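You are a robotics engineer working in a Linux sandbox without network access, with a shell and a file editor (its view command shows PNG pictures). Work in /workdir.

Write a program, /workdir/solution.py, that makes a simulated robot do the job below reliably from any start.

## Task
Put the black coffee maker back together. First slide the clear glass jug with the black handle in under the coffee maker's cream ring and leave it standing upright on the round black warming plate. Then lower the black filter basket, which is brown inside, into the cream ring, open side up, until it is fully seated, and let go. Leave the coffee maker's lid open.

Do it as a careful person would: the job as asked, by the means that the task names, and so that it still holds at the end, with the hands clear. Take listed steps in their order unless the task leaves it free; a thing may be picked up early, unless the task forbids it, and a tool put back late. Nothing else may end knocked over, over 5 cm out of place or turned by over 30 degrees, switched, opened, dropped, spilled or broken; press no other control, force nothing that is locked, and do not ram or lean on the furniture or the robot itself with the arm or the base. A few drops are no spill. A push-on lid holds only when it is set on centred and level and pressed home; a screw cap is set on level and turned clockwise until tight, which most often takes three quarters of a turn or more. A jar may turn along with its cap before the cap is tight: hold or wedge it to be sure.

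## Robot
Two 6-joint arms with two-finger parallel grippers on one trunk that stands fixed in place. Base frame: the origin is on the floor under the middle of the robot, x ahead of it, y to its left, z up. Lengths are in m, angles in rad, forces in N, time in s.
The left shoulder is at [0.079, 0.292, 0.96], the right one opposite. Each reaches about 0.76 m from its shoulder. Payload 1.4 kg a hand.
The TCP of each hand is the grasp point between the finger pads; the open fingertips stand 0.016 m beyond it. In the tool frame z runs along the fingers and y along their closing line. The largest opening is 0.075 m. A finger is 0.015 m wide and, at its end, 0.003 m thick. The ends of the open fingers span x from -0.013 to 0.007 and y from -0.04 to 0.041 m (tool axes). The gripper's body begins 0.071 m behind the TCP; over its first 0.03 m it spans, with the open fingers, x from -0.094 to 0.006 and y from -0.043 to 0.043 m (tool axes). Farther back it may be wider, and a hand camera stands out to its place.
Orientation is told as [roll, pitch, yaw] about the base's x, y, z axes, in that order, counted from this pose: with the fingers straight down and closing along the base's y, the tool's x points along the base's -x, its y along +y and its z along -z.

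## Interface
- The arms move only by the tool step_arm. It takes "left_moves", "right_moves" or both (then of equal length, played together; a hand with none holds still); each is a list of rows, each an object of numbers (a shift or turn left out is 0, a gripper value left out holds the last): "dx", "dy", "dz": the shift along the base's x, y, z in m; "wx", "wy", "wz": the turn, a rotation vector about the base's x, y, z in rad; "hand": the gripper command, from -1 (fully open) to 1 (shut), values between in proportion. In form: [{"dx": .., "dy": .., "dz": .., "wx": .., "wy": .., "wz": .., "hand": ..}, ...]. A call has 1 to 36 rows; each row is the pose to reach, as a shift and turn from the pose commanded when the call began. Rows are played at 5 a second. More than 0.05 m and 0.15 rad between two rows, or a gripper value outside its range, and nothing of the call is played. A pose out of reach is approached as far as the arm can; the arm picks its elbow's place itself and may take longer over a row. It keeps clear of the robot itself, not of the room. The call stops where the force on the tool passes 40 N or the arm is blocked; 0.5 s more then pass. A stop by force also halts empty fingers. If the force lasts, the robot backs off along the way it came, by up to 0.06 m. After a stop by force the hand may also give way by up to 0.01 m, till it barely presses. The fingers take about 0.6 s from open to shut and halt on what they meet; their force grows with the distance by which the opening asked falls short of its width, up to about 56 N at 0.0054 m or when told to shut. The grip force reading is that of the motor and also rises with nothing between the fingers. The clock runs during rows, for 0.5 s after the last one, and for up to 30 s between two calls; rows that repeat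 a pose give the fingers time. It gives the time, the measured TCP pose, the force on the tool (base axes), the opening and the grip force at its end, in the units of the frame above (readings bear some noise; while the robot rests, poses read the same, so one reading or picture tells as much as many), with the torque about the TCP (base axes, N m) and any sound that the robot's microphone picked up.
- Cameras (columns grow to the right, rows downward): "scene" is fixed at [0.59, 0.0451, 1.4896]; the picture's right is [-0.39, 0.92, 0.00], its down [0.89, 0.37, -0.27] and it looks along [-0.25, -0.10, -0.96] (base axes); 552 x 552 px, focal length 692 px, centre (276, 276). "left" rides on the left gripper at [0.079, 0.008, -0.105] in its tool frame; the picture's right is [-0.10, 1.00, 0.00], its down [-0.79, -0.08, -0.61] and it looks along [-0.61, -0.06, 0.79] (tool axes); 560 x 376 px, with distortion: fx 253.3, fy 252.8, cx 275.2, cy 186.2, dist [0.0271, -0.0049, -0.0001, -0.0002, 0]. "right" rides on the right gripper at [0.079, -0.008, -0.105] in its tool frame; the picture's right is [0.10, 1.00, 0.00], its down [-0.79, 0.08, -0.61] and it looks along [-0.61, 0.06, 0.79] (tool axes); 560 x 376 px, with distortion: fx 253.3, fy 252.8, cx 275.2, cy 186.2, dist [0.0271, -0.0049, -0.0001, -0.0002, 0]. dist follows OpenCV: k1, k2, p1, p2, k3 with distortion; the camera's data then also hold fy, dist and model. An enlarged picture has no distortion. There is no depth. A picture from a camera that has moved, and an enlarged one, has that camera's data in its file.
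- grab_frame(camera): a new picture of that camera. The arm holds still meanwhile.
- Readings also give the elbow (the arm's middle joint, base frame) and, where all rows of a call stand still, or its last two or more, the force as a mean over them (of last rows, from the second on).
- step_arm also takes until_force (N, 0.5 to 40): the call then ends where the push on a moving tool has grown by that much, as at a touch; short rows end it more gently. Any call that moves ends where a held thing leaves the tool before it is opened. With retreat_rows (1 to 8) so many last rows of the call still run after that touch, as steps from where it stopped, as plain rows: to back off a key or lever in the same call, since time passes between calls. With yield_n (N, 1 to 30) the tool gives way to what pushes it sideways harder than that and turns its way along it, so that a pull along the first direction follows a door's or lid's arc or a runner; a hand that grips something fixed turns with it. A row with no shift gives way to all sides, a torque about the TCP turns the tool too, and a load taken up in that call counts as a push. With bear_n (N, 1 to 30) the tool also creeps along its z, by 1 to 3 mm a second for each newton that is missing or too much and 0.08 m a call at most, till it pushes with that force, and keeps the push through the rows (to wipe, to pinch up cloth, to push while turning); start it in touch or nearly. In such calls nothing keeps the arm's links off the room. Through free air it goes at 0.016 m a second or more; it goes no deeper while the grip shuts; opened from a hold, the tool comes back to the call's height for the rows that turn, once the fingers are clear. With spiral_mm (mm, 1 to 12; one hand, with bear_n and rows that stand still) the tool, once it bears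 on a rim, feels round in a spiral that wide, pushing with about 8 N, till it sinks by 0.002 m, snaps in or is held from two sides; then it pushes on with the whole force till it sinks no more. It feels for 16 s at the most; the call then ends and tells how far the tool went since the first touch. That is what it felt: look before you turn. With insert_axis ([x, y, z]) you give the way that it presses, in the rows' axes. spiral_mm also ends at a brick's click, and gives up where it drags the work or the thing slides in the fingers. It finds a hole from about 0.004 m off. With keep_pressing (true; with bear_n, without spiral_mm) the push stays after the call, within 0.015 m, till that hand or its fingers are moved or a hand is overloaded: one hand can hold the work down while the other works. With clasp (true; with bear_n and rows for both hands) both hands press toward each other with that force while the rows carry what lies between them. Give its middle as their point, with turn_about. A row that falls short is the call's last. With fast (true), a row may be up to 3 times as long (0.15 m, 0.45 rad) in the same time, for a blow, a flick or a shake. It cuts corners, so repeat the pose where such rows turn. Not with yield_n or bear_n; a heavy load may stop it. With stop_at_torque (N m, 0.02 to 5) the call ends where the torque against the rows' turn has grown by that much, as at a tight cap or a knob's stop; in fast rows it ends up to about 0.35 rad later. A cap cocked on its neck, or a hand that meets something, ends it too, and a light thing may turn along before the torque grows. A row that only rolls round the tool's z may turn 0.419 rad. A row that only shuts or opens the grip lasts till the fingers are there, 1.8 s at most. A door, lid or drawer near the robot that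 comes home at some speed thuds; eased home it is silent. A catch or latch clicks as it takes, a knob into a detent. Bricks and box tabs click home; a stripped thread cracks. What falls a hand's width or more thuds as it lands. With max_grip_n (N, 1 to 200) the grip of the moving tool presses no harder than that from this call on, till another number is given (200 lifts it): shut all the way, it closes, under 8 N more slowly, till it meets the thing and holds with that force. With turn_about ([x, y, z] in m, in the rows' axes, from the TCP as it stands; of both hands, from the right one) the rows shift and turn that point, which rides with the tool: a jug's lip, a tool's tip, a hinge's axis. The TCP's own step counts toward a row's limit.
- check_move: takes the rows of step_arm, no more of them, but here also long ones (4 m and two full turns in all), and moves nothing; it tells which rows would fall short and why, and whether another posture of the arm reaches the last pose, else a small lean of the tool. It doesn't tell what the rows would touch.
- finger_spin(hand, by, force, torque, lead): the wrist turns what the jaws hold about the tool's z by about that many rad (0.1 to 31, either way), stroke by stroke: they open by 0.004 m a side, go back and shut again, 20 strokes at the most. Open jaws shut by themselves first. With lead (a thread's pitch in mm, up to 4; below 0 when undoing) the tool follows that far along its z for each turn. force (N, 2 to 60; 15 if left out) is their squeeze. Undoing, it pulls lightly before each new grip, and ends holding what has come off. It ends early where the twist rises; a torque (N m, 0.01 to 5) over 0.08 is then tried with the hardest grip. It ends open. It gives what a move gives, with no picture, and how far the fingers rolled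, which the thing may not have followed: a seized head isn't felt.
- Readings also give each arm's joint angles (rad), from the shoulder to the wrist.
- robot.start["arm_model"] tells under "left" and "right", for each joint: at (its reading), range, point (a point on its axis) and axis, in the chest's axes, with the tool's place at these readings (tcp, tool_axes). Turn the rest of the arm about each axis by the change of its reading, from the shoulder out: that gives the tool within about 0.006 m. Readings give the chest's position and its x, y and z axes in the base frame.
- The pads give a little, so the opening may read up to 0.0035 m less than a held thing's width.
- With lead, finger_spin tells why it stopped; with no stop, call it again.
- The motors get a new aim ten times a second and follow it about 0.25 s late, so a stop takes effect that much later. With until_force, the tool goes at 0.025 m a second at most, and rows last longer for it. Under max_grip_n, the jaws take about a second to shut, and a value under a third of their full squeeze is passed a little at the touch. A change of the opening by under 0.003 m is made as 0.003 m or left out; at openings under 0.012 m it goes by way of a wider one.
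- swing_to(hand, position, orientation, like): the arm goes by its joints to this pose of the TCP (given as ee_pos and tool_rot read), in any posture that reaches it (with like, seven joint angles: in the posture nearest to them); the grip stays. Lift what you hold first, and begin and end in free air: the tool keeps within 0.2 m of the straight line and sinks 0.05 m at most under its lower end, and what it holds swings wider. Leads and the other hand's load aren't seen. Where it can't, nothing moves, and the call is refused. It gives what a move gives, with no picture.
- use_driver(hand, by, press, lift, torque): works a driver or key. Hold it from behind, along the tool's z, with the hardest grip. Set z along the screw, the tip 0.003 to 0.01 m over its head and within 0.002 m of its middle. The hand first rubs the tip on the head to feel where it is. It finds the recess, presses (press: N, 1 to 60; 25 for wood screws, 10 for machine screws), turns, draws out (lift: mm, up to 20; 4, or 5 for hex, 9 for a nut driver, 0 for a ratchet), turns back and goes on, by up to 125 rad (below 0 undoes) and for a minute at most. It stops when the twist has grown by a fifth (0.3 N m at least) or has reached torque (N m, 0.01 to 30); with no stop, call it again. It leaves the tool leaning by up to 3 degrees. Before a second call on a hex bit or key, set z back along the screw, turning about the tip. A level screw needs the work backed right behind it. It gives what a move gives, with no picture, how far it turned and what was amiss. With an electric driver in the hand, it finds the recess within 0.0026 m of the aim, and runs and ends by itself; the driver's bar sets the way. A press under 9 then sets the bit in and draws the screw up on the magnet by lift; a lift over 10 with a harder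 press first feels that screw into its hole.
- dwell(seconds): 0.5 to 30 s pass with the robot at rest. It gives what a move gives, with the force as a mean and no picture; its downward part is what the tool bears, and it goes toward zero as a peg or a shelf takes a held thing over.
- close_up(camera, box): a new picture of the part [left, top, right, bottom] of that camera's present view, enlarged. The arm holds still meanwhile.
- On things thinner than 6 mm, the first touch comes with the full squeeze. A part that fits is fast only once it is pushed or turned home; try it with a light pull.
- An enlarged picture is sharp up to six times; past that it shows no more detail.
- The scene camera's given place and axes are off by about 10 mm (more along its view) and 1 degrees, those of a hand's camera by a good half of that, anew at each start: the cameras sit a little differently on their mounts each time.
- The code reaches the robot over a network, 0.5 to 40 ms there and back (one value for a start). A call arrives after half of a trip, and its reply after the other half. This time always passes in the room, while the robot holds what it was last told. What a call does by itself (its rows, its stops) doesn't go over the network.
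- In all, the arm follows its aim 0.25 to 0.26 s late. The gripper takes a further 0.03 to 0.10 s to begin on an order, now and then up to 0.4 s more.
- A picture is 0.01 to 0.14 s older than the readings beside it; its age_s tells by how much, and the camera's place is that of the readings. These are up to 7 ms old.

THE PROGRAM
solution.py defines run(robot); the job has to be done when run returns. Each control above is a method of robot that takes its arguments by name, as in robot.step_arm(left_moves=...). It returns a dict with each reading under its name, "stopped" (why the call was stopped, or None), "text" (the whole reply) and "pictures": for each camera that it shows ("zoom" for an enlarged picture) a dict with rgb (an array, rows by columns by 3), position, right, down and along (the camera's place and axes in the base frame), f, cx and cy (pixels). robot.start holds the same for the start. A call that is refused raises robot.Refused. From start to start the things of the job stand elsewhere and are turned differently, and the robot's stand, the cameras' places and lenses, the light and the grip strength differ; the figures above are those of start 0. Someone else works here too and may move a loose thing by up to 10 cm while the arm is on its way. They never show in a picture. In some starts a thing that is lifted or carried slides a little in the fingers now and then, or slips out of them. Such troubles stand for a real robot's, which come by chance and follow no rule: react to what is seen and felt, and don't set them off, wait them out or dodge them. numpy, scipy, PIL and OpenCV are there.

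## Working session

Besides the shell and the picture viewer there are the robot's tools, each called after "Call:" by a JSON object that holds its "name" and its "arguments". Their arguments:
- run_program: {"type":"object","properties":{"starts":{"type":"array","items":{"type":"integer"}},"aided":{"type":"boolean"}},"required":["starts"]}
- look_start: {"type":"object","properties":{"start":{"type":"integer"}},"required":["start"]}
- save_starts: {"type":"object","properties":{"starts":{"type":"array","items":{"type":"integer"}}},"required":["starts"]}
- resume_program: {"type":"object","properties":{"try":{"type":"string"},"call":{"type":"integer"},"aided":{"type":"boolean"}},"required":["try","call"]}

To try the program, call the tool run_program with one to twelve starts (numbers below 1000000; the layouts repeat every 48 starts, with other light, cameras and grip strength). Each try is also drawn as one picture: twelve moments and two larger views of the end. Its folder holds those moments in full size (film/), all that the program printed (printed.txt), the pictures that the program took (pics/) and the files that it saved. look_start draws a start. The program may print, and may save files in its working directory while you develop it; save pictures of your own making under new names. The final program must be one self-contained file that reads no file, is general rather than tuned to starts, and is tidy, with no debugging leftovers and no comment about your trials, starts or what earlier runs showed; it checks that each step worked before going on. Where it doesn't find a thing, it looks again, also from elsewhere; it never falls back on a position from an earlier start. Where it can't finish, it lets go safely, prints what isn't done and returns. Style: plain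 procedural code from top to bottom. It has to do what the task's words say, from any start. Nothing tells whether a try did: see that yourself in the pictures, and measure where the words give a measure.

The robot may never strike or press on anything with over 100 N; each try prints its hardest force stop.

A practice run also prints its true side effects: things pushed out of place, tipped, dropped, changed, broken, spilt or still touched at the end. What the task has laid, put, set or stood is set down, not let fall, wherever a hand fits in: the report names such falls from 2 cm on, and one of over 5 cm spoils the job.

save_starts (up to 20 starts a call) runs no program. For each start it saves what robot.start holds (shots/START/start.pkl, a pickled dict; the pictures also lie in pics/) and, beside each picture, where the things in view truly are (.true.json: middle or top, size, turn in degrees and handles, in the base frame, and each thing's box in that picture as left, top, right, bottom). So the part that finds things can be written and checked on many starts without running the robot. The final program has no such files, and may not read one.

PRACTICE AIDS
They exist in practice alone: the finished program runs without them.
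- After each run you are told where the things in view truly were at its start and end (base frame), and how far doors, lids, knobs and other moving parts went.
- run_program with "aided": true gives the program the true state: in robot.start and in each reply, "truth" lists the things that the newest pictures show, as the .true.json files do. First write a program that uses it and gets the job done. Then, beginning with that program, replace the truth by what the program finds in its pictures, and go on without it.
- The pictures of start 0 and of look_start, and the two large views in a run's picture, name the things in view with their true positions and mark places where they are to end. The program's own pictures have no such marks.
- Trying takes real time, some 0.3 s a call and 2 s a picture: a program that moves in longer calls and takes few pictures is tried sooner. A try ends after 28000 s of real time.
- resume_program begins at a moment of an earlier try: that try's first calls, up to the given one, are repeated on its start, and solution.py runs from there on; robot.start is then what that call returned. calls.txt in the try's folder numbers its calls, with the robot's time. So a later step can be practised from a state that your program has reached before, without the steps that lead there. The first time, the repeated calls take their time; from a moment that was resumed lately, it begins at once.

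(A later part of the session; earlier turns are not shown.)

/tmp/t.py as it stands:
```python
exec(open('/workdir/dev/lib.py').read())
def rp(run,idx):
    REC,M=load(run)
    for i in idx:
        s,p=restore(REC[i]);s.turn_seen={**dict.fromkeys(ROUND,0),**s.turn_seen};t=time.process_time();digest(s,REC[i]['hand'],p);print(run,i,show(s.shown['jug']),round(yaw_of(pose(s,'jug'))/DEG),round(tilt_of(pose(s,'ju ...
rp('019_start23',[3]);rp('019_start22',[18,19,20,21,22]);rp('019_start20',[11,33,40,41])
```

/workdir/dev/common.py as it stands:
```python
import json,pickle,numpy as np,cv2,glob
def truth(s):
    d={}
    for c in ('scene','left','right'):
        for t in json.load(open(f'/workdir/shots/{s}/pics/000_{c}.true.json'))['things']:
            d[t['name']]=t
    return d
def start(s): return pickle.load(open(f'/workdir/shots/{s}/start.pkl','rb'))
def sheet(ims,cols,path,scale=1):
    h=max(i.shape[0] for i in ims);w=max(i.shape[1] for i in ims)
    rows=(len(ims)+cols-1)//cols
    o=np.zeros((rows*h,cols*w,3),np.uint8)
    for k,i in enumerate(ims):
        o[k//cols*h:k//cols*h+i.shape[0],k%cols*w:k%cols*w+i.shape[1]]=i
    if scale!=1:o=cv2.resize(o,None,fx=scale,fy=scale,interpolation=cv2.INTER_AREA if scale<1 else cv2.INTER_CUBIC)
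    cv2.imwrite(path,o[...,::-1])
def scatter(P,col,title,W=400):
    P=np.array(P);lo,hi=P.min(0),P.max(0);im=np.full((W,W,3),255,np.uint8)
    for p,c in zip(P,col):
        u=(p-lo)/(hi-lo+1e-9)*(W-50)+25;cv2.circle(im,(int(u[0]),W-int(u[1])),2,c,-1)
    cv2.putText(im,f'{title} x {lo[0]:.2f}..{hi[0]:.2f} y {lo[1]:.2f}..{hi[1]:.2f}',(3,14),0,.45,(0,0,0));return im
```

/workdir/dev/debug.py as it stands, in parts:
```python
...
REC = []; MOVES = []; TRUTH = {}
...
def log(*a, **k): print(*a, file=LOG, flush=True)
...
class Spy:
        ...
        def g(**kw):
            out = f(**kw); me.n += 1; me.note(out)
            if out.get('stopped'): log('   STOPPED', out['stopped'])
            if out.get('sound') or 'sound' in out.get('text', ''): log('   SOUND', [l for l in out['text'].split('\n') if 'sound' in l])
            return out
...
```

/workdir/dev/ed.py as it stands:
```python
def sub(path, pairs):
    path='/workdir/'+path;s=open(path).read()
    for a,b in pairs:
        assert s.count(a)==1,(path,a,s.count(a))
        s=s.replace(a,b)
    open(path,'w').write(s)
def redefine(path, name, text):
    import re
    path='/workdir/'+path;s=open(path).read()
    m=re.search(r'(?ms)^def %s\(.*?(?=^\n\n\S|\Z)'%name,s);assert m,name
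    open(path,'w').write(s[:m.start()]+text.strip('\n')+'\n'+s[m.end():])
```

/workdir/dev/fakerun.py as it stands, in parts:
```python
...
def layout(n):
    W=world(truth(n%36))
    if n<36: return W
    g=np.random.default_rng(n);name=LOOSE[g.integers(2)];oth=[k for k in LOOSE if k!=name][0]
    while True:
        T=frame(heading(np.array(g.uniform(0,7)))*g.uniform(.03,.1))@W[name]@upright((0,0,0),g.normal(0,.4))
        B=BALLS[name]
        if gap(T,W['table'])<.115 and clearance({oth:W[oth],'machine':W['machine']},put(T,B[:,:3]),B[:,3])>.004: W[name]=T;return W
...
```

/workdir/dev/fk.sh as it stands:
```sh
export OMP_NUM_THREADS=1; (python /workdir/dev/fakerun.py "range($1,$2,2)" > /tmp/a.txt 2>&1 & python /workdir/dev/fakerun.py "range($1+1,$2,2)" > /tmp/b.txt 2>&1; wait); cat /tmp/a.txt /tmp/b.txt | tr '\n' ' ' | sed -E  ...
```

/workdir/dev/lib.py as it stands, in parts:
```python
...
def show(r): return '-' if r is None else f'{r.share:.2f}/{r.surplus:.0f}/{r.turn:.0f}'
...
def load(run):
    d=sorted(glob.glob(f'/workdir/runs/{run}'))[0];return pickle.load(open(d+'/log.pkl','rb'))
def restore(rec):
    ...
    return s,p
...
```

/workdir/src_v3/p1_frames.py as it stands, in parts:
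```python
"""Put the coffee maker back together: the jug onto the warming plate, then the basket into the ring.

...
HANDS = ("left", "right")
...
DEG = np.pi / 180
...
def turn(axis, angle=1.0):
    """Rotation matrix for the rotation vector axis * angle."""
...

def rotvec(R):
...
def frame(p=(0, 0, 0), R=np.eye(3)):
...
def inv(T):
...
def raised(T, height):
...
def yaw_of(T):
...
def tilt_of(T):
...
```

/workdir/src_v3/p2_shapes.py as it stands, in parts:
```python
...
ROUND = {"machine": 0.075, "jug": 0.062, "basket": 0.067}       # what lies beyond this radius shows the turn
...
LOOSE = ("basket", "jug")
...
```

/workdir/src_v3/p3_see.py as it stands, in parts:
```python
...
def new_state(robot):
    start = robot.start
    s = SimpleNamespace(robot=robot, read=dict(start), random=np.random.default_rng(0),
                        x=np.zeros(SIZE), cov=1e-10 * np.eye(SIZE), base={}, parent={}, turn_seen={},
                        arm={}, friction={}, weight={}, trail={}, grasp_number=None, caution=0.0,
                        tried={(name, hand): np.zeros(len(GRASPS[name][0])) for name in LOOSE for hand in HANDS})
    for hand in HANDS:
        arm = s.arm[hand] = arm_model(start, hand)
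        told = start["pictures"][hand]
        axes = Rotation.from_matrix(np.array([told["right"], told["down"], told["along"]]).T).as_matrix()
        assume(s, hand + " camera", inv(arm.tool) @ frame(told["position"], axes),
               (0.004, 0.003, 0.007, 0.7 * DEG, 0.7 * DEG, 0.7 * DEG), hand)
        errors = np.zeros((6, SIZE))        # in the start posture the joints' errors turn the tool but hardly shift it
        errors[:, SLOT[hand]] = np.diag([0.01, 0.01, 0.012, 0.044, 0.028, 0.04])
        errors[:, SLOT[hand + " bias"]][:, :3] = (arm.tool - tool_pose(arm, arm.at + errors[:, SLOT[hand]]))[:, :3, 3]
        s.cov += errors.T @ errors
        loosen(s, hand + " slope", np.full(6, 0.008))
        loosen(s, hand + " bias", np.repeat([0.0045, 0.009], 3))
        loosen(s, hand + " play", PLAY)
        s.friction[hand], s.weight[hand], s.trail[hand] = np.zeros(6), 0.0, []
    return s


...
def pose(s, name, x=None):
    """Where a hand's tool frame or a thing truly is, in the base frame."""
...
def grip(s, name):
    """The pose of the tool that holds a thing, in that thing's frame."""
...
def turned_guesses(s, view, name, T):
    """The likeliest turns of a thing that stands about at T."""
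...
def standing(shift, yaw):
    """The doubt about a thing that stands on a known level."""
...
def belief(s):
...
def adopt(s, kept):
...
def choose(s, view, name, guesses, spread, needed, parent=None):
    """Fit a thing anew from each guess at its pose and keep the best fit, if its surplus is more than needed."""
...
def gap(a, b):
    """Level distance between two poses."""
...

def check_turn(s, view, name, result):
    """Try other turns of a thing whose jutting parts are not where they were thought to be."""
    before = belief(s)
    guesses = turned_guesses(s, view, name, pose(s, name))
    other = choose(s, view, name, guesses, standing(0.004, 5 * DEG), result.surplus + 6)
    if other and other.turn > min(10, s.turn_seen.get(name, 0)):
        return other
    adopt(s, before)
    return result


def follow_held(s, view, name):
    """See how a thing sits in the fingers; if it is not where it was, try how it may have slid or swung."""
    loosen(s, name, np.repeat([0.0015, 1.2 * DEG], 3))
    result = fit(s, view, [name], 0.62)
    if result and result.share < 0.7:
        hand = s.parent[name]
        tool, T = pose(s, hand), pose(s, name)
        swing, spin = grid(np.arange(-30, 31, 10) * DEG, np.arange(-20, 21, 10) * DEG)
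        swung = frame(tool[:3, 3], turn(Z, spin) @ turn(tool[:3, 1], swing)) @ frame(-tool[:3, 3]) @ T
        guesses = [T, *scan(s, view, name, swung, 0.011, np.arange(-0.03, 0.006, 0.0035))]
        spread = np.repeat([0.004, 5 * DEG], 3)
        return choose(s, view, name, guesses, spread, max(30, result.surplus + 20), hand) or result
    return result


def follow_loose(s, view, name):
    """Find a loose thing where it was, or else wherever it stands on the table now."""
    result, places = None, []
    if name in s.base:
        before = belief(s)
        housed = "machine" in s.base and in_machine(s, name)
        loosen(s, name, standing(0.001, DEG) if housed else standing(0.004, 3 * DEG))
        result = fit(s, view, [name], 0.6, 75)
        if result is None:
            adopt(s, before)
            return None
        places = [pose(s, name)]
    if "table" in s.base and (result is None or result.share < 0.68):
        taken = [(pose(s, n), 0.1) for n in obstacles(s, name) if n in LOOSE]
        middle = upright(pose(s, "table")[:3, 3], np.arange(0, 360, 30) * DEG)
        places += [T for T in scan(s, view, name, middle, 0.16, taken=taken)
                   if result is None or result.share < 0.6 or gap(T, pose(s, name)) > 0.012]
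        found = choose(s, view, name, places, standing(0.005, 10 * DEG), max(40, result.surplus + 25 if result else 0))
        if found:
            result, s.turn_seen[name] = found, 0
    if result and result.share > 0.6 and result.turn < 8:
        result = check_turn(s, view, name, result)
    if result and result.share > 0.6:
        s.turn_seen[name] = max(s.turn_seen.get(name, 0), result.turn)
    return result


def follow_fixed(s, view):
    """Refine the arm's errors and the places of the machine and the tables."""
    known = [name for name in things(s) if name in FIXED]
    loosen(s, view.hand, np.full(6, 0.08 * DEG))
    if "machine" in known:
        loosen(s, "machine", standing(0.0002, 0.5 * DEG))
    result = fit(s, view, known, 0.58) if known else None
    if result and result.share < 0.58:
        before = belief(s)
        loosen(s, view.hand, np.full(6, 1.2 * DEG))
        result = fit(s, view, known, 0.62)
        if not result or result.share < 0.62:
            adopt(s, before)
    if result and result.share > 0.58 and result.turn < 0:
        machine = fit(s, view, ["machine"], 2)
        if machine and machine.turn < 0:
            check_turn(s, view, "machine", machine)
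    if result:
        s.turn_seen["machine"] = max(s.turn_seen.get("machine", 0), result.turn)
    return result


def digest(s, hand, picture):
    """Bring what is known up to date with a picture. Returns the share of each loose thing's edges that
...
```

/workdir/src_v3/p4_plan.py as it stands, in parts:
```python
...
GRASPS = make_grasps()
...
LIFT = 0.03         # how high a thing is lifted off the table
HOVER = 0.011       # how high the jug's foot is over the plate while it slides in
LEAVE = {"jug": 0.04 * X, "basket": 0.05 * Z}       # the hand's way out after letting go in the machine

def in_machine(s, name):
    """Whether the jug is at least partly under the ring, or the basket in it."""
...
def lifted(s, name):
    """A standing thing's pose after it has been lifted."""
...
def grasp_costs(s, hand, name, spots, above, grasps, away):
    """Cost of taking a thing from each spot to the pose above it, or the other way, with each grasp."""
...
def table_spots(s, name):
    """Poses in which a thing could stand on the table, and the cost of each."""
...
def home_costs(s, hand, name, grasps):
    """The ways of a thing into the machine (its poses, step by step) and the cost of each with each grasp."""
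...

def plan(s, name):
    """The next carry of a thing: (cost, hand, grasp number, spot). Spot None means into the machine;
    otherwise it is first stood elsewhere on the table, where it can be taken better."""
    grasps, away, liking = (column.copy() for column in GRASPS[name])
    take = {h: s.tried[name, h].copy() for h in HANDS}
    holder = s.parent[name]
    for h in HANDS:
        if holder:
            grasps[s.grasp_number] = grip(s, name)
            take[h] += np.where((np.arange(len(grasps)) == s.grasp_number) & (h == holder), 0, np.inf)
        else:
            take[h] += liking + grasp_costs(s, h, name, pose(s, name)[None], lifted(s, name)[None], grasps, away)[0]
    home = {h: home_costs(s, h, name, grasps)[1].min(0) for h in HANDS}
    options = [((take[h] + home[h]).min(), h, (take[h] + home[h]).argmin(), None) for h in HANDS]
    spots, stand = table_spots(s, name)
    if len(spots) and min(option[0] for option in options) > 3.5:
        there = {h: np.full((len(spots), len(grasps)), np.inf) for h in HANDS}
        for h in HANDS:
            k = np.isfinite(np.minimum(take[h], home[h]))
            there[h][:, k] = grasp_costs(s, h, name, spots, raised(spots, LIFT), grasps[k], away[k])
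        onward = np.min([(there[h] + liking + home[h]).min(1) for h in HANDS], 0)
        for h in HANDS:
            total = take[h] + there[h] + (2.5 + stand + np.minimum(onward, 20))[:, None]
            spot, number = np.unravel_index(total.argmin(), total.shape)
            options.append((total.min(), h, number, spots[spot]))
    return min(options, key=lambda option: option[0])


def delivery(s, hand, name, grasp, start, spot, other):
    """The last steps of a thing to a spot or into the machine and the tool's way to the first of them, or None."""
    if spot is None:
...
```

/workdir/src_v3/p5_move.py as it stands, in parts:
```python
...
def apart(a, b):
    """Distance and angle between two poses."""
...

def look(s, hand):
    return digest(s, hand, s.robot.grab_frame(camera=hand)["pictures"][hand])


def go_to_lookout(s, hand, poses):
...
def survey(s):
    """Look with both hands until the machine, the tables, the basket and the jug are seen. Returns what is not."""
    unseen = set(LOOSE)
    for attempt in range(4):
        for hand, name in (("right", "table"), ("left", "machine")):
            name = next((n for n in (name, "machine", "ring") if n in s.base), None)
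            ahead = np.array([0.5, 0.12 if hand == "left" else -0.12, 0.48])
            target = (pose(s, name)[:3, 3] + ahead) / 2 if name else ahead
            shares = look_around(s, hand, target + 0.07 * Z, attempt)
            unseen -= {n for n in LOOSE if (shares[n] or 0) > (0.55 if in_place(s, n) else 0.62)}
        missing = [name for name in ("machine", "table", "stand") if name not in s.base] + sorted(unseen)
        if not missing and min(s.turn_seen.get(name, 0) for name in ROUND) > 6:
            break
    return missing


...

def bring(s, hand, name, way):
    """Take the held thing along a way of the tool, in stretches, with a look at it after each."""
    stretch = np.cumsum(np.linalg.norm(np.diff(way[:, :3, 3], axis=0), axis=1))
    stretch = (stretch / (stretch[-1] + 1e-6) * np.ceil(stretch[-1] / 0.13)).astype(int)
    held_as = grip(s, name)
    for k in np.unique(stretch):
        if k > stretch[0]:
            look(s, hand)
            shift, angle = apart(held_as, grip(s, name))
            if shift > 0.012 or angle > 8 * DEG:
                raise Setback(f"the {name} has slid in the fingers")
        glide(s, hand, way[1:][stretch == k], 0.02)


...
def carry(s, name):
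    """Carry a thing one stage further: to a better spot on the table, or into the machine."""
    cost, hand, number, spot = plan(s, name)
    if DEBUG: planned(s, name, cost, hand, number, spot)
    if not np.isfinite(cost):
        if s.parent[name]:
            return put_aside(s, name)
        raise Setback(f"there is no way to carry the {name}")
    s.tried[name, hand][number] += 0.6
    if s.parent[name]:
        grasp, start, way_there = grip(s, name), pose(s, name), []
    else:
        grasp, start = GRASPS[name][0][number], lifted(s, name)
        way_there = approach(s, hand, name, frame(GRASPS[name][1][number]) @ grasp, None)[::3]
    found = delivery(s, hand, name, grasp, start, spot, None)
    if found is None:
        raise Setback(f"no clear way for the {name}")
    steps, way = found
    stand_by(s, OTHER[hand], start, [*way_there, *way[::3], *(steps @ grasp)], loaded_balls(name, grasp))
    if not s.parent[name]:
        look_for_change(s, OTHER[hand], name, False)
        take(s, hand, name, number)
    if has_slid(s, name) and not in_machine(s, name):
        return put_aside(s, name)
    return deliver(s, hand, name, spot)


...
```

```bash
cd /workdir && python - <<'E'
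exec(open('/workdir/dev/ed.py').read())
p='src/p3_see.py'
redefine(p,'check_turn','''def check_turn(s, view, name, result):
    """Try other turns of a thing whose jutting parts are not seen where they were thought to be.
    Another turn has to show better than the present one has done so far."""
    before = belief(s)
    s.turn_seen[name] = max(0, s.turn_seen[name] + min(0, result.turn))
    guesses = turned_guesses(s, view, name, pose(s, name))
    other = choose(s, view, name, guesses, standing(0.004, 5 * DEG), result.surplus + 6)
    if other and other.turn > s.turn_seen[name]:
        return other
    adopt(s, before)
    return result
''')
sub(p,[("base={}, parent={}, turn_seen={},\n                        arm={}, friction={}, weight={}, trail={}, grasp_number=None, caution=0.0,",
"base={}, parent={},\n                        turn_seen=dict.fromkeys(ROUND, 0), arm={}, friction={}, weight={}, trail={},\n                        grasp_number=None, caution=0.0,"),
("max(s.turn_seen.get(name, 0), result.turn)","max(s.turn_seen[name], result.turn)"),
('max(s.turn_seen.get("machine", 0), result.turn)','max(s.turn_seen["machine"], result.turn)'),
("np.arange(-30, 31, 10) * DEG, np.arange(-20, 21, 10) * DEG","np.arange(-56, 57, 8) * DEG, np.arange(-20, 21, 10) * DEG")])
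p='src/p5_move.py'
sub(p,[("min(s.turn_seen.get(name, 0) for name in ROUND) > 6","min(s.turn_seen.values()) > 6"),
("def bring(s, hand, name, way):","def bring(s, hand, name, way, needed=True):"),
("""            look(s, hand)
            shift, angle = apart(held_as, grip(s, name))
            if shift > 0.012 or angle > 8 * DEG:
""","""            share = look(s, hand)[name] or 0
            shift, angle = apart(held_as, grip(s, name))
            if shift > 0.012 or angle > 8 * DEG or (needed and share < 0.5):
"""),
("    bring(s, hand, name, way)\n    if tilt_of","    bring(s, hand, name, way, False)\n    if tilt_of")])
E
sed -i 's/^def rp(run,idx):/DEBUG=1\ndef report(*a): pass\ndef rp(run,idx):/' /tmp/t.py; python /tmp/t.py
```

```text
019_start23 3 0.70/43/0 45 0 47.0 0 7.4s
019_start22 18 0.40/-35/-2 97 1 97.0 38 6.3s
019_start22 19 0.32/-66/2 101 0 102.0 39 10.1s
019_start22 20 0.63/64/2 119 52 115.0 39 7.4s
019_start22 21 0.38/-42/-16 115 1 115.0 39 8.1s
019_start22 22 0.32/-102/-1 116 1 115.0 39 8.4s
019_start20 11 0.80/96/14 120 23 119.0 22 12.6s
019_start20 33 0.64/36/9 -156 4 -158.0 14 14.3s
019_start20 40 0.81/118/22 -161 7 -160.0 8 9.3s
019_start20 41 0.79/73/16 -160 5 -160.0 8 1.5s
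```

```bash
cd /workdir && cat > /tmp/t.py <<'E'
exec(open('/workdir/dev/lib.py').read())
import glob
# how the jug sits after big slides: pivot in the tool frame
for d in sorted(glob.glob('/workdir/runs/01[5-9]_start*')):
    try: REC,M=pickle.load(open(d+'/log.pkl','rb'))
    except Exception as e: continue
    last=None
    for i,r in enumerate(REC):
        s=SimpleNamespace(**r['state'])
        for name in LOOSE:
          if s.parent.get(name):
            try: g=grip(s,name)
            except Exception: continue
            if last is not None and last[0]==name:
                sh,an=apart(last[1],g)
                if an>10*DEG or sh>.008:
                    m=GRASPS[name][0][s.grasp_number]
                    D=inv(g)@m   # motion of the thing in the tool frame
                    print(d[-11:],i-1,name,s.grasp_number,'tcp in thing',(g[:3,3]*1e3).round(),'meant',(m[:3,3]*1e3).round(),'rot(tool)',(rotvec(D[:3,:3])/DEG).round(), r['truth'].get('coffee jug' if name=='jug' else 'filter basket',{}).get('tilt'))
            last=(name,g);break
        else: last=None
E
python /tmp/t.py
```

```text
015_start14 46 jug 1 tcp in thing [80. -0. 86.] meant [92.  0. 85.] rot(tool) [-0. 17.  0.] 9
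015_start20 36 jug 3 tcp in thing [91. -0. 82.] meant [92.  0. 85.] rot(tool) [-0.  1.  1.] 25
015_start20 37 jug 3 tcp in thing [81.  2. 84.] meant [92.  0. 85.] rot(tool) [10. 24.  1.] 25
/015_start3 18 jug 2 tcp in thing [ 84.  -1. 106.] meant [92.  0. 85.] rot(tool) [-1.  9.  4.] 7
/015_start6 36 jug 1 tcp in thing [ 81.   1. 105.] meant [92.  0. 85.] rot(tool) [-1.  3.  2.] 0
/015_start9 20 jug 4 tcp in thing [ 86.   1. 111.] meant [92.  0. 85.] rot(tool) [ 2. 11. -8.] 14
018_start20 3 jug 3 tcp in thing [77.  0. 85.] meant [92.  0. 85.] rot(tool) [-0. -0. -0.] 7
019_start10 9 jug 38 tcp in thing [-39. -31. 120.] meant [-45. -26. 122.] rot(tool) [ 3.  4. 17.] 3
019_start17 8 jug 11 tcp in thing [ 17.  44. 123.] meant [ 26.  45. 122.] rot(tool) [ 5.  1. -2.] 2
019_start20 11 jug 7 tcp in thing [93. -3. 91.] meant [91.  0. 95.] rot(tool) [ 1. 22. -0.] 22
019_start20 33 jug 2 tcp in thing [101.  -2.  81.] meant [92.  0. 85.] rot(tool) [-3. 14.  0.] 6
019_start20 34 jug 2 tcp in thing [93.  1. 88.] meant [92.  0. 85.] rot(tool) [-2.  9.  0.] 6
019_start22 22 jug 0 tcp in thing [87.  4. 80.] meant [92.  0. 85.] rot(tool) [ 8. 32.  7.] 39
019_start22 23 jug 0 tcp in thing [76.  2. 82.] meant [92.  0. 85.] rot(tool) [ 1. 42. -2.] 38
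019_start22 26 jug 0 tcp in thing [76.  2. 82.] meant [92.  0. 85.] rot(tool) [ 0.  0. -0.] 13
019_start24 29 jug 4 tcp in thing [ 80.   7. 103.] meant [92.  0. 85.] rot(tool) [-4.  7. -2.] 7
019_start24 39 basket 2 tcp in thing [20. 46. 85.] meant [25. 43. 83.] rot(tool) [ 0.  2. -1.] 2
019_start27 25 jug 2 tcp in thing [79. -0. 87.] meant [92.  0. 85.] rot(tool) [-0. 21.  1.] 17
019_start27 29 jug 2 tcp in thing [80. -0. 85.] meant [92.  0. 85.] rot(tool) [-0. -0.  0.] 5
```

```bash
cd /workdir && python - <<'E'
exec(open('/workdir/dev/ed.py').read())
p='src/p3_see.py'
sub(p,[("""        tool, T = pose(s, hand), pose(s, name)
""","""        pads, T = pose(s, hand) @ frame(-0.016 * X), pose(s, name)
"""),("frame(tool[:3, 3], turn(Z, spin) @ turn(tool[:3, 1], swing)) @ frame(-tool[:3, 3]) @ T","frame(pads[:3, 3], turn(Z, spin) @ turn(pads[:3, 1], swing)) @ frame(-pads[:3, 3]) @ T"),
("np.arange(-0.03, 0.006, 0.0035)","np.arange(-0.028, 0.008, 0.0035)"),("swung, 0.011,","swung, 0.013,")])
E
cat > /tmp/t.py <<'E'
exec(open('/workdir/dev/lib.py').read())
DEBUG=1
def report(*a): pass
def rp(run,idx):
    REC,M=load(run)
    for i in idx:
        s,p=restore(REC[i]);s.turn_seen={**dict.fromkeys(ROUND,0),**s.turn_seen};t=time.process_time();digest(s,REC[i]['hand'],p);print(run,i,show(s.shown['jug']),round(yaw_of(pose(s,'jug'))/DEG),round(tilt_of(pose(s,'jug'))/DEG),REC[i]['truth']['coffee jug']['yaw'],REC[i]['truth']['coffee jug']['tilt'],f'{time.process_time()-t:.1f}s')
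rp('019_start22',[18,19,20,21,22]);rp('019_start20',[11,33,40,41]);rp('019_start27',[25]);rp('019_start24',[29])
E
python /tmp/t.py; cat /tmp/fk_out.txt
```

```text
019_start22 18 0.40/-35/-2 97 1 97.0 38 6.9s
019_start22 19 0.32/-66/2 101 0 102.0 39 10.3s
019_start22 20 0.84/183/4 115 39 115.0 39 10.1s
019_start22 21 0.67/36/-3 109 40 115.0 39 7.7s
019_start22 22 0.86/218/25 115 40 115.0 39 11.9s
019_start20 11 0.81/99/20 122 22 119.0 22 8.3s
019_start20 33 0.81/81/19 -157 14 -158.0 14 6.5s
019_start20 40 0.88/140/28 -159 8 -160.0 8 13.2s
019_start20 41 0.79/73/16 -160 5 -160.0 8 1.4s
019_start27 25 0.69/51/-4 -150 15 -148.0 17 8.7s
019_start24 29 0.84/110/5 112 8 115.0 7 6.9s
```

```bash
cd /workdir && for i in $(seq 56); do pgrep -f fakerun >/dev/null || break; sleep 10; done; cat /tmp/fk_out.txt; wc -l /tmp/a.txt /tmp/b.txt
```

```text
103
56 [j 22.7 r az0 p52 -> [-4 -4] -165] [j 22.6 r az0 p64 -> [-4 -4] -165] [j 22.7 l az0 p52 -> [-4 -4] 120] [j 22.7 l az0 p64 -> [-4 -4] 120] [j 22.7 l az0 p40 -> [-4 -4] 165] [j 22.7 r az0 p40 -> [-4 -4] 165] [j 23.2 r az0 p52 -> [-4 -4] -165] [j 23.2 r az0 p64 -> [-4 -4] -165] [j 23.3 l az0 p52 -> [-4 -4] 120] [j 22.7 l az0 p30 -> [-4 -4] 150] [j 22.7 r az0 p25 -> [-4 -4] -120] [j 22.7 r az0 p25 -> [-4 -4] -120] [j 
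77 [j inf l az0 p20 ] there is no way to carry the jug [j inf l az0 p20 ] there is no way to carry the jug [j inf l az0 p20 ] there is no way to carry the jug [j inf l az0 p20 ] there is no way to carry the jug [j inf l az0 p20 ] there is no way to carry the jug [j inf l az0 p20 ] there is no way to carry the jug [j inf l az0 p20 ] there is no way to carry the jug [j inf l az0 p20 ] there is no way to carry the jug [
92 [j 23.0 r az0 p64 -> [-4 -8] 120] [j 22.9 l az0 p64 -> [-4 -8] 120] [j 22.9 l az0 p52 -> [-4 -8] 135] [j 22.9 l az0 p25 -> [-4 -8] 135] [j 22.9 l az0 p30 -> [-4 -8] 135] [j 22.9 l az0 p30 -> [-4 -8] 135] [j 22.9 l az0 p40 -> [-4 -8] 135] [j 22.9 r az0 p30 -> [-4 -8] 135] [j 22.9 r az0 p40 -> [-4 -8] 135] [j 22.9 r az0 p52 -> [-4 -8] 135] [j 23.0 r az0 p25 -> [-4 -8] 150] [j 22.9 r az0 p20 -> [-4 -8] 150] [j 22.9 r
107 [j 5.4 r az60 p60 -> [ 8 -4] 105] [j 1.3 l az0 p30 ] NOROUTE left load True from [ 0.51 -0.12 0.59] [35 45 29 99] to [0.35 0.17 0.55] [53 37 22 86] min [35 9 1 86] [ 0 25 23 28] [b 0.6 l az-150 p62 ] Done. 14s calls 58 
111 [j 23.9 r az60 p60 -> [ 0 -4] 15] [j 23.6 r az60 p72 -> [ 0 -4] 15] [j 23.6 r az120 p60 -> [ 0 -4] 15] [j 23.6 r az120 p72 -> [ 0 -4] 15] [j 23.6 r az150 p60 -> [ 0 -4] 15] [j 23.6 r az150 p72 -> [ 0 -4] 15] [j 23.6 r az-150 p60 -> [ 0 -4] 15] [j 23.6 r az-150 p72 -> [ 0 -4] 15] [j 23.6 r az-120 p60 -> [ 0 -4] 15] [j 23.6 r az-120 p72 -> [ 0 -4] 15] [j 23.6 r az-90 p60 -> [ 0 -4] 15] [j 23.6 r az-90 p72 -> [ 0 -4
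114 [j 3.9 r az0 p64 -> [8 0] 120] [j 0.8 l az0 p25 ] NOROUTE left load True from [ 0.49 -0.09 0.59] [66 41 29 99] to [0.35 0.17 0.55] [38 28 22 86] min [38 24 -5 86] [28 24 24 28] [b 0.5 l az-120 p62 ] Done. 16s calls 62 
115 [j 4.8 r az60 p72 -> [ 0 -8] 150] NOROUTE left empty True from [0.46 0.22 0.73] [99 99 58 99] to [0.42 0. 0.68] [99 -1 79 99] min [83 -1 39 99] [23 28 15 0] [j 1.0 l az0 p30 ] [b 0.4 l az60 p62 ] Done. 13s calls 60 
131 [j inf l az0 p20 ] there is no way to carry the jug [j inf l az0 p20 ] there is no way to carry the jug [j inf l az0 p20 ] there is no way to carry the jug [j inf l az0 p20 ] there is no way to carry the jug [j inf l az0 p20 ] there is no way to carry the jug [j inf l az0 p20 ] there is no way to carry the jug [j inf l az0 p20 ] there is no way to carry the jug [j inf l az0 p20 ] there is no way to carry the jug 
  110 /tmp/a.txt
  156 /tmp/b.txt
  266 total
```

```bash
cd /workdir && cat > /tmp/t.py <<'E'
import sys;sys.argv=['x'];__name__='m'
exec(open('/workdir/dev/fakerun.py').read())
for n in (56,77,92,111,131):
    W=layout(n);W0=layout(n%36);tb=W['table'][:2,3]
    print(n,n%36,'P',W['machine'][:2,3].round(3),*[f"{k} {((W0[k][:2,3]-tb)*100).round(1)} {yaw_of(W0[k])/DEG:.0f} -> {((W[k][:2,3]-tb)*100).round(1)} {yaw_of(W[k])/DEG:.0f} |" for k in LOOSE])
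# real moves seen in runs
import glob
for d in sorted(glob.glob('/workdir/runs/01[0-9]_start*')):
    try: REC,M=pickle.load(open(d+'/log.pkl','rb'))
    except Exception as e: continue
    for i in range(1,len(REC)):
        a,b=REC[i-1],REC[i]
        for name,k in (('jug','coffee jug'),('basket','filter basket')):
            if k in a['truth'] and k in b['truth'] and 'warming plate' in b['truth'] and not a['state']['parent'].get(name) and not b['state']['parent'].get(name):
                ta,tb=a['truth'][k],b['truth'][k]
                dd=np.subtract(tb['centre'],ta['centre'])
                if np.linalg.norm(dd)>.015 and abs(dd[2])<.003:
                    T=np.array(b['truth']['warming plate']['top'])[:2]+[-.1037,-.2666]
                    print(d[-11:],i,name,((ta['centre'][:2]-T)*100).round(1),ta['yaw'],'->',((tb['centre'][:2]-T)*100).round(1),tb['yaw'],round(np.linalg.norm(dd)*100,1))
E
python /tmp/t.py
```

```text
56 20 P [0.591 0.203] basket [4.4 7.4] 138 -> [ 1.  10.2] 128 | jug [-7.6 -3.9] -117 -> [-7.6 -3.9] -117 |
77 5 P [0.556 0.168] basket [4.  6.3] 133 -> [0.4 3.2] 96 | jug [-7.1 -8. ] -47 -> [-7.1 -8. ] -47 |
92 20 P [0.591 0.203] basket [4.4 7.4] 138 -> [-1.8  8.4] 119 | jug [-7.6 -3.9] -117 -> [-7.6 -3.9] -117 |
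111 3 P [0.591 0.203] basket [-6.1  4.6] 132 -> [-3.6 10.6] 117 | jug [  1.3 -13.6] 42 -> [  1.3 -13.6] 42 |
131 23 P [0.556 0.168] basket [1.4 8.5] -135 -> [-1.8  2.6] -145 | jug [  3.6 -10. ] 47 -> [  3.6 -10. ] 47 |
/011_start0 15 jug [-1.3 -6.2] 122.0 -> [-3.7 -4.5] 122.0 2.9
/012_start8 6 jug [ 3.2 -9.6] 45.0 -> [-2.  -4.6] 45.0 7.2
015_start10 20 jug [ 2.1 -7.6] 164.0 -> [-3.4 -4.2] 164.0 6.5
019_start22 7 jug [-6.4 -5.1] 132.0 -> [ 2.4 -4.7] 132.0 8.8
019_start25 17 jug [-2.2 -7.6] 166.0 -> [ 1.5 -2.8] 165.0 6.1
019_start26 44 basket [0.8 6.1] 137.0 -> [-0.3 -1.4] 139.0 7.6
```

```bash
cd /workdir && python - <<'E'
exec(open('/workdir/dev/ed.py').read())
p='src/p4_plan.py'
redefine(p,'plan','''def plan(s, name):
    """The next carry of a thing: (cost, hand, grasp number, spot). Spot None means into the machine; otherwise
    it is stood elsewhere on the table: where it can be taken better or, as the basket, leaves room for the jug."""
    grasps, away, liking = (column.copy() for column in GRASPS[name])
    take = {h: s.tried[name, h].copy() for h in HANDS}
    holder, early = s.parent[name], name == "basket" and not in_machine(s, "jug")
    for h in HANDS:
        if holder:
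            grasps[s.grasp_number] = grip(s, name)
            take[h] += np.where((np.arange(len(grasps)) == s.grasp_number) & (h == holder), 0, np.inf)
        else:
            take[h] += liking + grasp_costs(s, h, name, pose(s, name)[None], lifted(s, name)[None], grasps, away)[0]
    home = {h: home_costs(s, h, name, grasps)[1].min(0) for h in HANDS}
    options = [(np.inf if early else (take[h] + home[h]).min(), h, (take[h] + home[h]).argmin(), None) for h in HANDS]
    spots, stand = table_spots(s, name)
    if early:
        for other, room in (("jug", 0.17), ("machine", 0.3), ("basket", 0.05)):
            stand += 100 * (room - gap(spots, pose(s, other))).clip(0)
    if len(spots) and min(option[0] for option in options) > 3.5:
        there = {h: np.full((len(spots), len(grasps)), np.inf) for h in HANDS}
        for h in HANDS:
            k = np.isfinite(np.minimum(take[h], home[h]))
            there[h][:, k] = grasp_costs(s, h, name, spots, raised(spots, LIFT), grasps[k], away[k])
        onward = np.min([(there[h] + liking + home[h]).min(1) for h in HANDS], 0)
        for h in HANDS:
            total = take[h] + there[h] + (2.5 + stand + np.minimum(onward, DEAD_END))[:, None]
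            spot, number = np.unravel_index(total.argmin(), total.shape)
            options.append((total.min(), h, number, spots[spot]))
    return min(options, key=lambda option: option[0])
''')
sub(p,[("LEAVE = {","DEAD_END = 20       # cost of a spot from which a thing cannot be carried into the machine\nLEAVE = {")])
p='src/p5_move.py'
sub(p,[("""    cost, hand, number, spot = plan(s, name)
    if DEBUG: planned""","""    cost, hand, number, spot = plan(s, name)
    if cost > DEAD_END and name == "jug" and not s.parent[name] and not in_machine(s, "basket"):
        room = plan(s, "basket")
        if room[3] is not None and room[0] < cost:
            name, (cost, hand, number, spot) = "basket", room
    if DEBUG: planned""")])
E
export OMP_NUM_THREADS=1; (python dev/fakerun.py "[56,77,92]" > /tmp/a.txt 2>&1 & python dev/fakerun.py "[111,131]" > /tmp/b.txt 2>&1; wait); cut -c1-500 /tmp/a.txt /tmp/b.txt
```

```text
56 [b 8.7 l az-60 p48 -> [8 0] 135] [j 1.1 r az0 p30 ] [b 1.1 l az60 p48 ] Done.
    13s calls 58 rows 460
77 [b 7.4 r az60 p76 -> [8 0] 120] [j 4.7 r az60 p60 -> [-4 -8] 90] [j 0.8 l az0 p30 ] [b 0.9 l az90 p48 ] Done.
    17s calls 75 rows 667
92 [b 8.6 l az-60 p48 -> [8 0] 135] [j 1.1 r az0 p30 ] [b 1.1 l az60 p48 ] Done.
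    12s calls 58 rows 454
111 [b 3.8 l az90 p62 -> [-8  0] 45] [j 4.7 r az90 p60 -> [ 4 -8] 90] [j 0.7 l az0 p25 ] [b 0.5 l az120 p62 ] Done.
    17s calls 74 rows 664
131 [b 4.2 l az-90 p62 -> [-8  4] 75] [j 5.0 r az60 p60 -> [ 4 -8] 90] [j 1.1 l az0 p30 ] [b 0.4 l az60 p62 ] Done.
    19s calls 74 rows 677
```

```bash
cd /workdir && grep -cE "\[j (2[0-9]|inf)" /tmp/c.txt; python - <<'E'
exec(open('/workdir/dev/ed.py').read())
p='src/p5_move.py'
sub(p,[("""    if cost > DEAD_END and name == "jug" and not s.parent[name] and not in_machine(s, "basket"):
        room = plan(s, "basket")
        if room[3] is not None and room[0] < cost:
            name, (cost, hand, number, spot) = "basket", room
""","""    blocked = cost > DEAD_END and name == "jug" and not s.parent[name] and not any(in_machine(s, n) for n in LOOSE)
    s.making_room = blocked and not s.making_room
    if s.making_room:
        return carry(s, "basket")
""")])
E
sed -n '/^def carry/,/^def back_off/p' src/p5_move.py
```

```text
6
def carry(s, name):
    """Carry a thing one stage further: to a better spot on the table, or into the machine."""
    cost, hand, number, spot = plan(s, name)
    blocked = cost > DEAD_END and name == "jug" and not s.parent[name] and not any(in_machine(s, n) for n in LOOSE)
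    s.making_room = blocked and not s.making_room
    if s.making_room:
        return carry(s, "basket")
    if DEBUG: planned(s, name, cost, hand, number, spot)
    if not np.isfinite(cost):
        if s.parent[name]:
            return put_aside(s, name)
        raise Setback(f"there is no way to carry the {name}")
    s.tried[name, hand][number] += 0.6
    if s.parent[name]:
        grasp, start, way_there = grip(s, name), pose(s, name), []
    else:
        grasp, start = GRASPS[name][0][number], lifted(s, name)
        way_there = approach(s, hand, name, frame(GRASPS[name][1][number]) @ grasp, None)[::3]
    found = delivery(s, hand, name, grasp, start, spot, None)
    if found is None:
        raise Setback(f"no clear way for the {name}")
    steps, way = found
    stand_by(s, OTHER[hand], start, [*way_there, *way[::3], *(steps @ grasp)], loaded_balls(name, grasp))
    if not s.parent[name]:
        look_for_change(s, OTHER[hand], name, False)
        take(s, hand, name, number)
    if has_slid(s, name) and not in_machine(s, name):
        return put_aside(s, name)
    return deliver(s, hand, name, spot)


def back_off(s):
```

```bash
cd /workdir && python - <<'E'
exec(open('/workdir/dev/ed.py').read())
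p='src/p5_move.py'
sub(p,[("""        return carry(s, "basket")
""","""        name, (cost, hand, number, spot) = "basket", plan(s, "basket")
"""),
('''"""Carry a thing one stage further: to a better spot on the table, or into the machine."""''','''"""Carry a thing one stage further: to a better spot on the table, or into the machine.
    While the jug has no way in, every other carry moves the basket aside instead."""''')])
sub('src/p3_see.py',[("grasp_number=None, caution=0.0,","grasp_number=None, caution=0.0, making_room=False,")])
E
grep -E "\[j (2[0-9]|inf)" /tmp/c.txt | grep Done | cut -c1-300
export OMP_NUM_THREADS=1; (python dev/fakerun.py "[56,77,92]" > /tmp/a.txt 2>&1 & python dev/fakerun.py "[111,131,3]" > /tmp/b.txt 2>&1; wait); cut -c1-500 /tmp/a.txt /tmp/b.txt; python dev/build.py
```

```text
119 [j 23.9 r az-60 p60 -> [ 8 -4] -15] [j 23.9 r az120 p60 -> [ 8 -4] 0] [j 23.9 r az-90 p60 -> [ 8 -4] 15] [j 8.2 r az-150 p47 -> [8 4] 120] [j 1.7 l az0 p30 ] [b 0.7 l az-120 p62 ] Done.     20s calls 105 
56 [b 8.7 l az-60 p48 -> [8 0] 135] [j 1.1 r az0 p30 ] [b 1.1 l az60 p48 ] Done.
    13s calls 58 rows 460
77 [b 7.4 r az60 p76 -> [8 0] 120] [j 4.7 r az60 p60 -> [-4 -8] 90] [j 0.8 l az0 p30 ] [b 0.9 l az90 p48 ] Done.
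    15s calls 75 rows 667
92 [b 8.6 l az-60 p48 -> [8 0] 135] [j 1.1 r az0 p30 ] [b 1.1 l az60 p48 ] Done.
    11s calls 58 rows 454
111 [b 3.8 l az90 p62 -> [-8  0] 45] [j 4.7 r az90 p60 -> [ 4 -8] 90] [j 0.7 l az0 p25 ] [b 0.5 l az120 p62 ] Done.
    17s calls 74 rows 664
131 [b 4.2 l az-90 p62 -> [-8  4] 75] [j 5.0 r az60 p60 -> [ 4 -8] 90] [j 1.1 l az0 p30 ] [b 0.4 l az60 p62 ] Done.
    18s calls 74 rows 677
3 [j 4.5 r az150 p60 -> [ 4 -8] 180] [j 0.5 l az0 p25 ] [b 0.4 l az60 p62 ] Done.
    12s calls 59 rows 552
1485 lines
```

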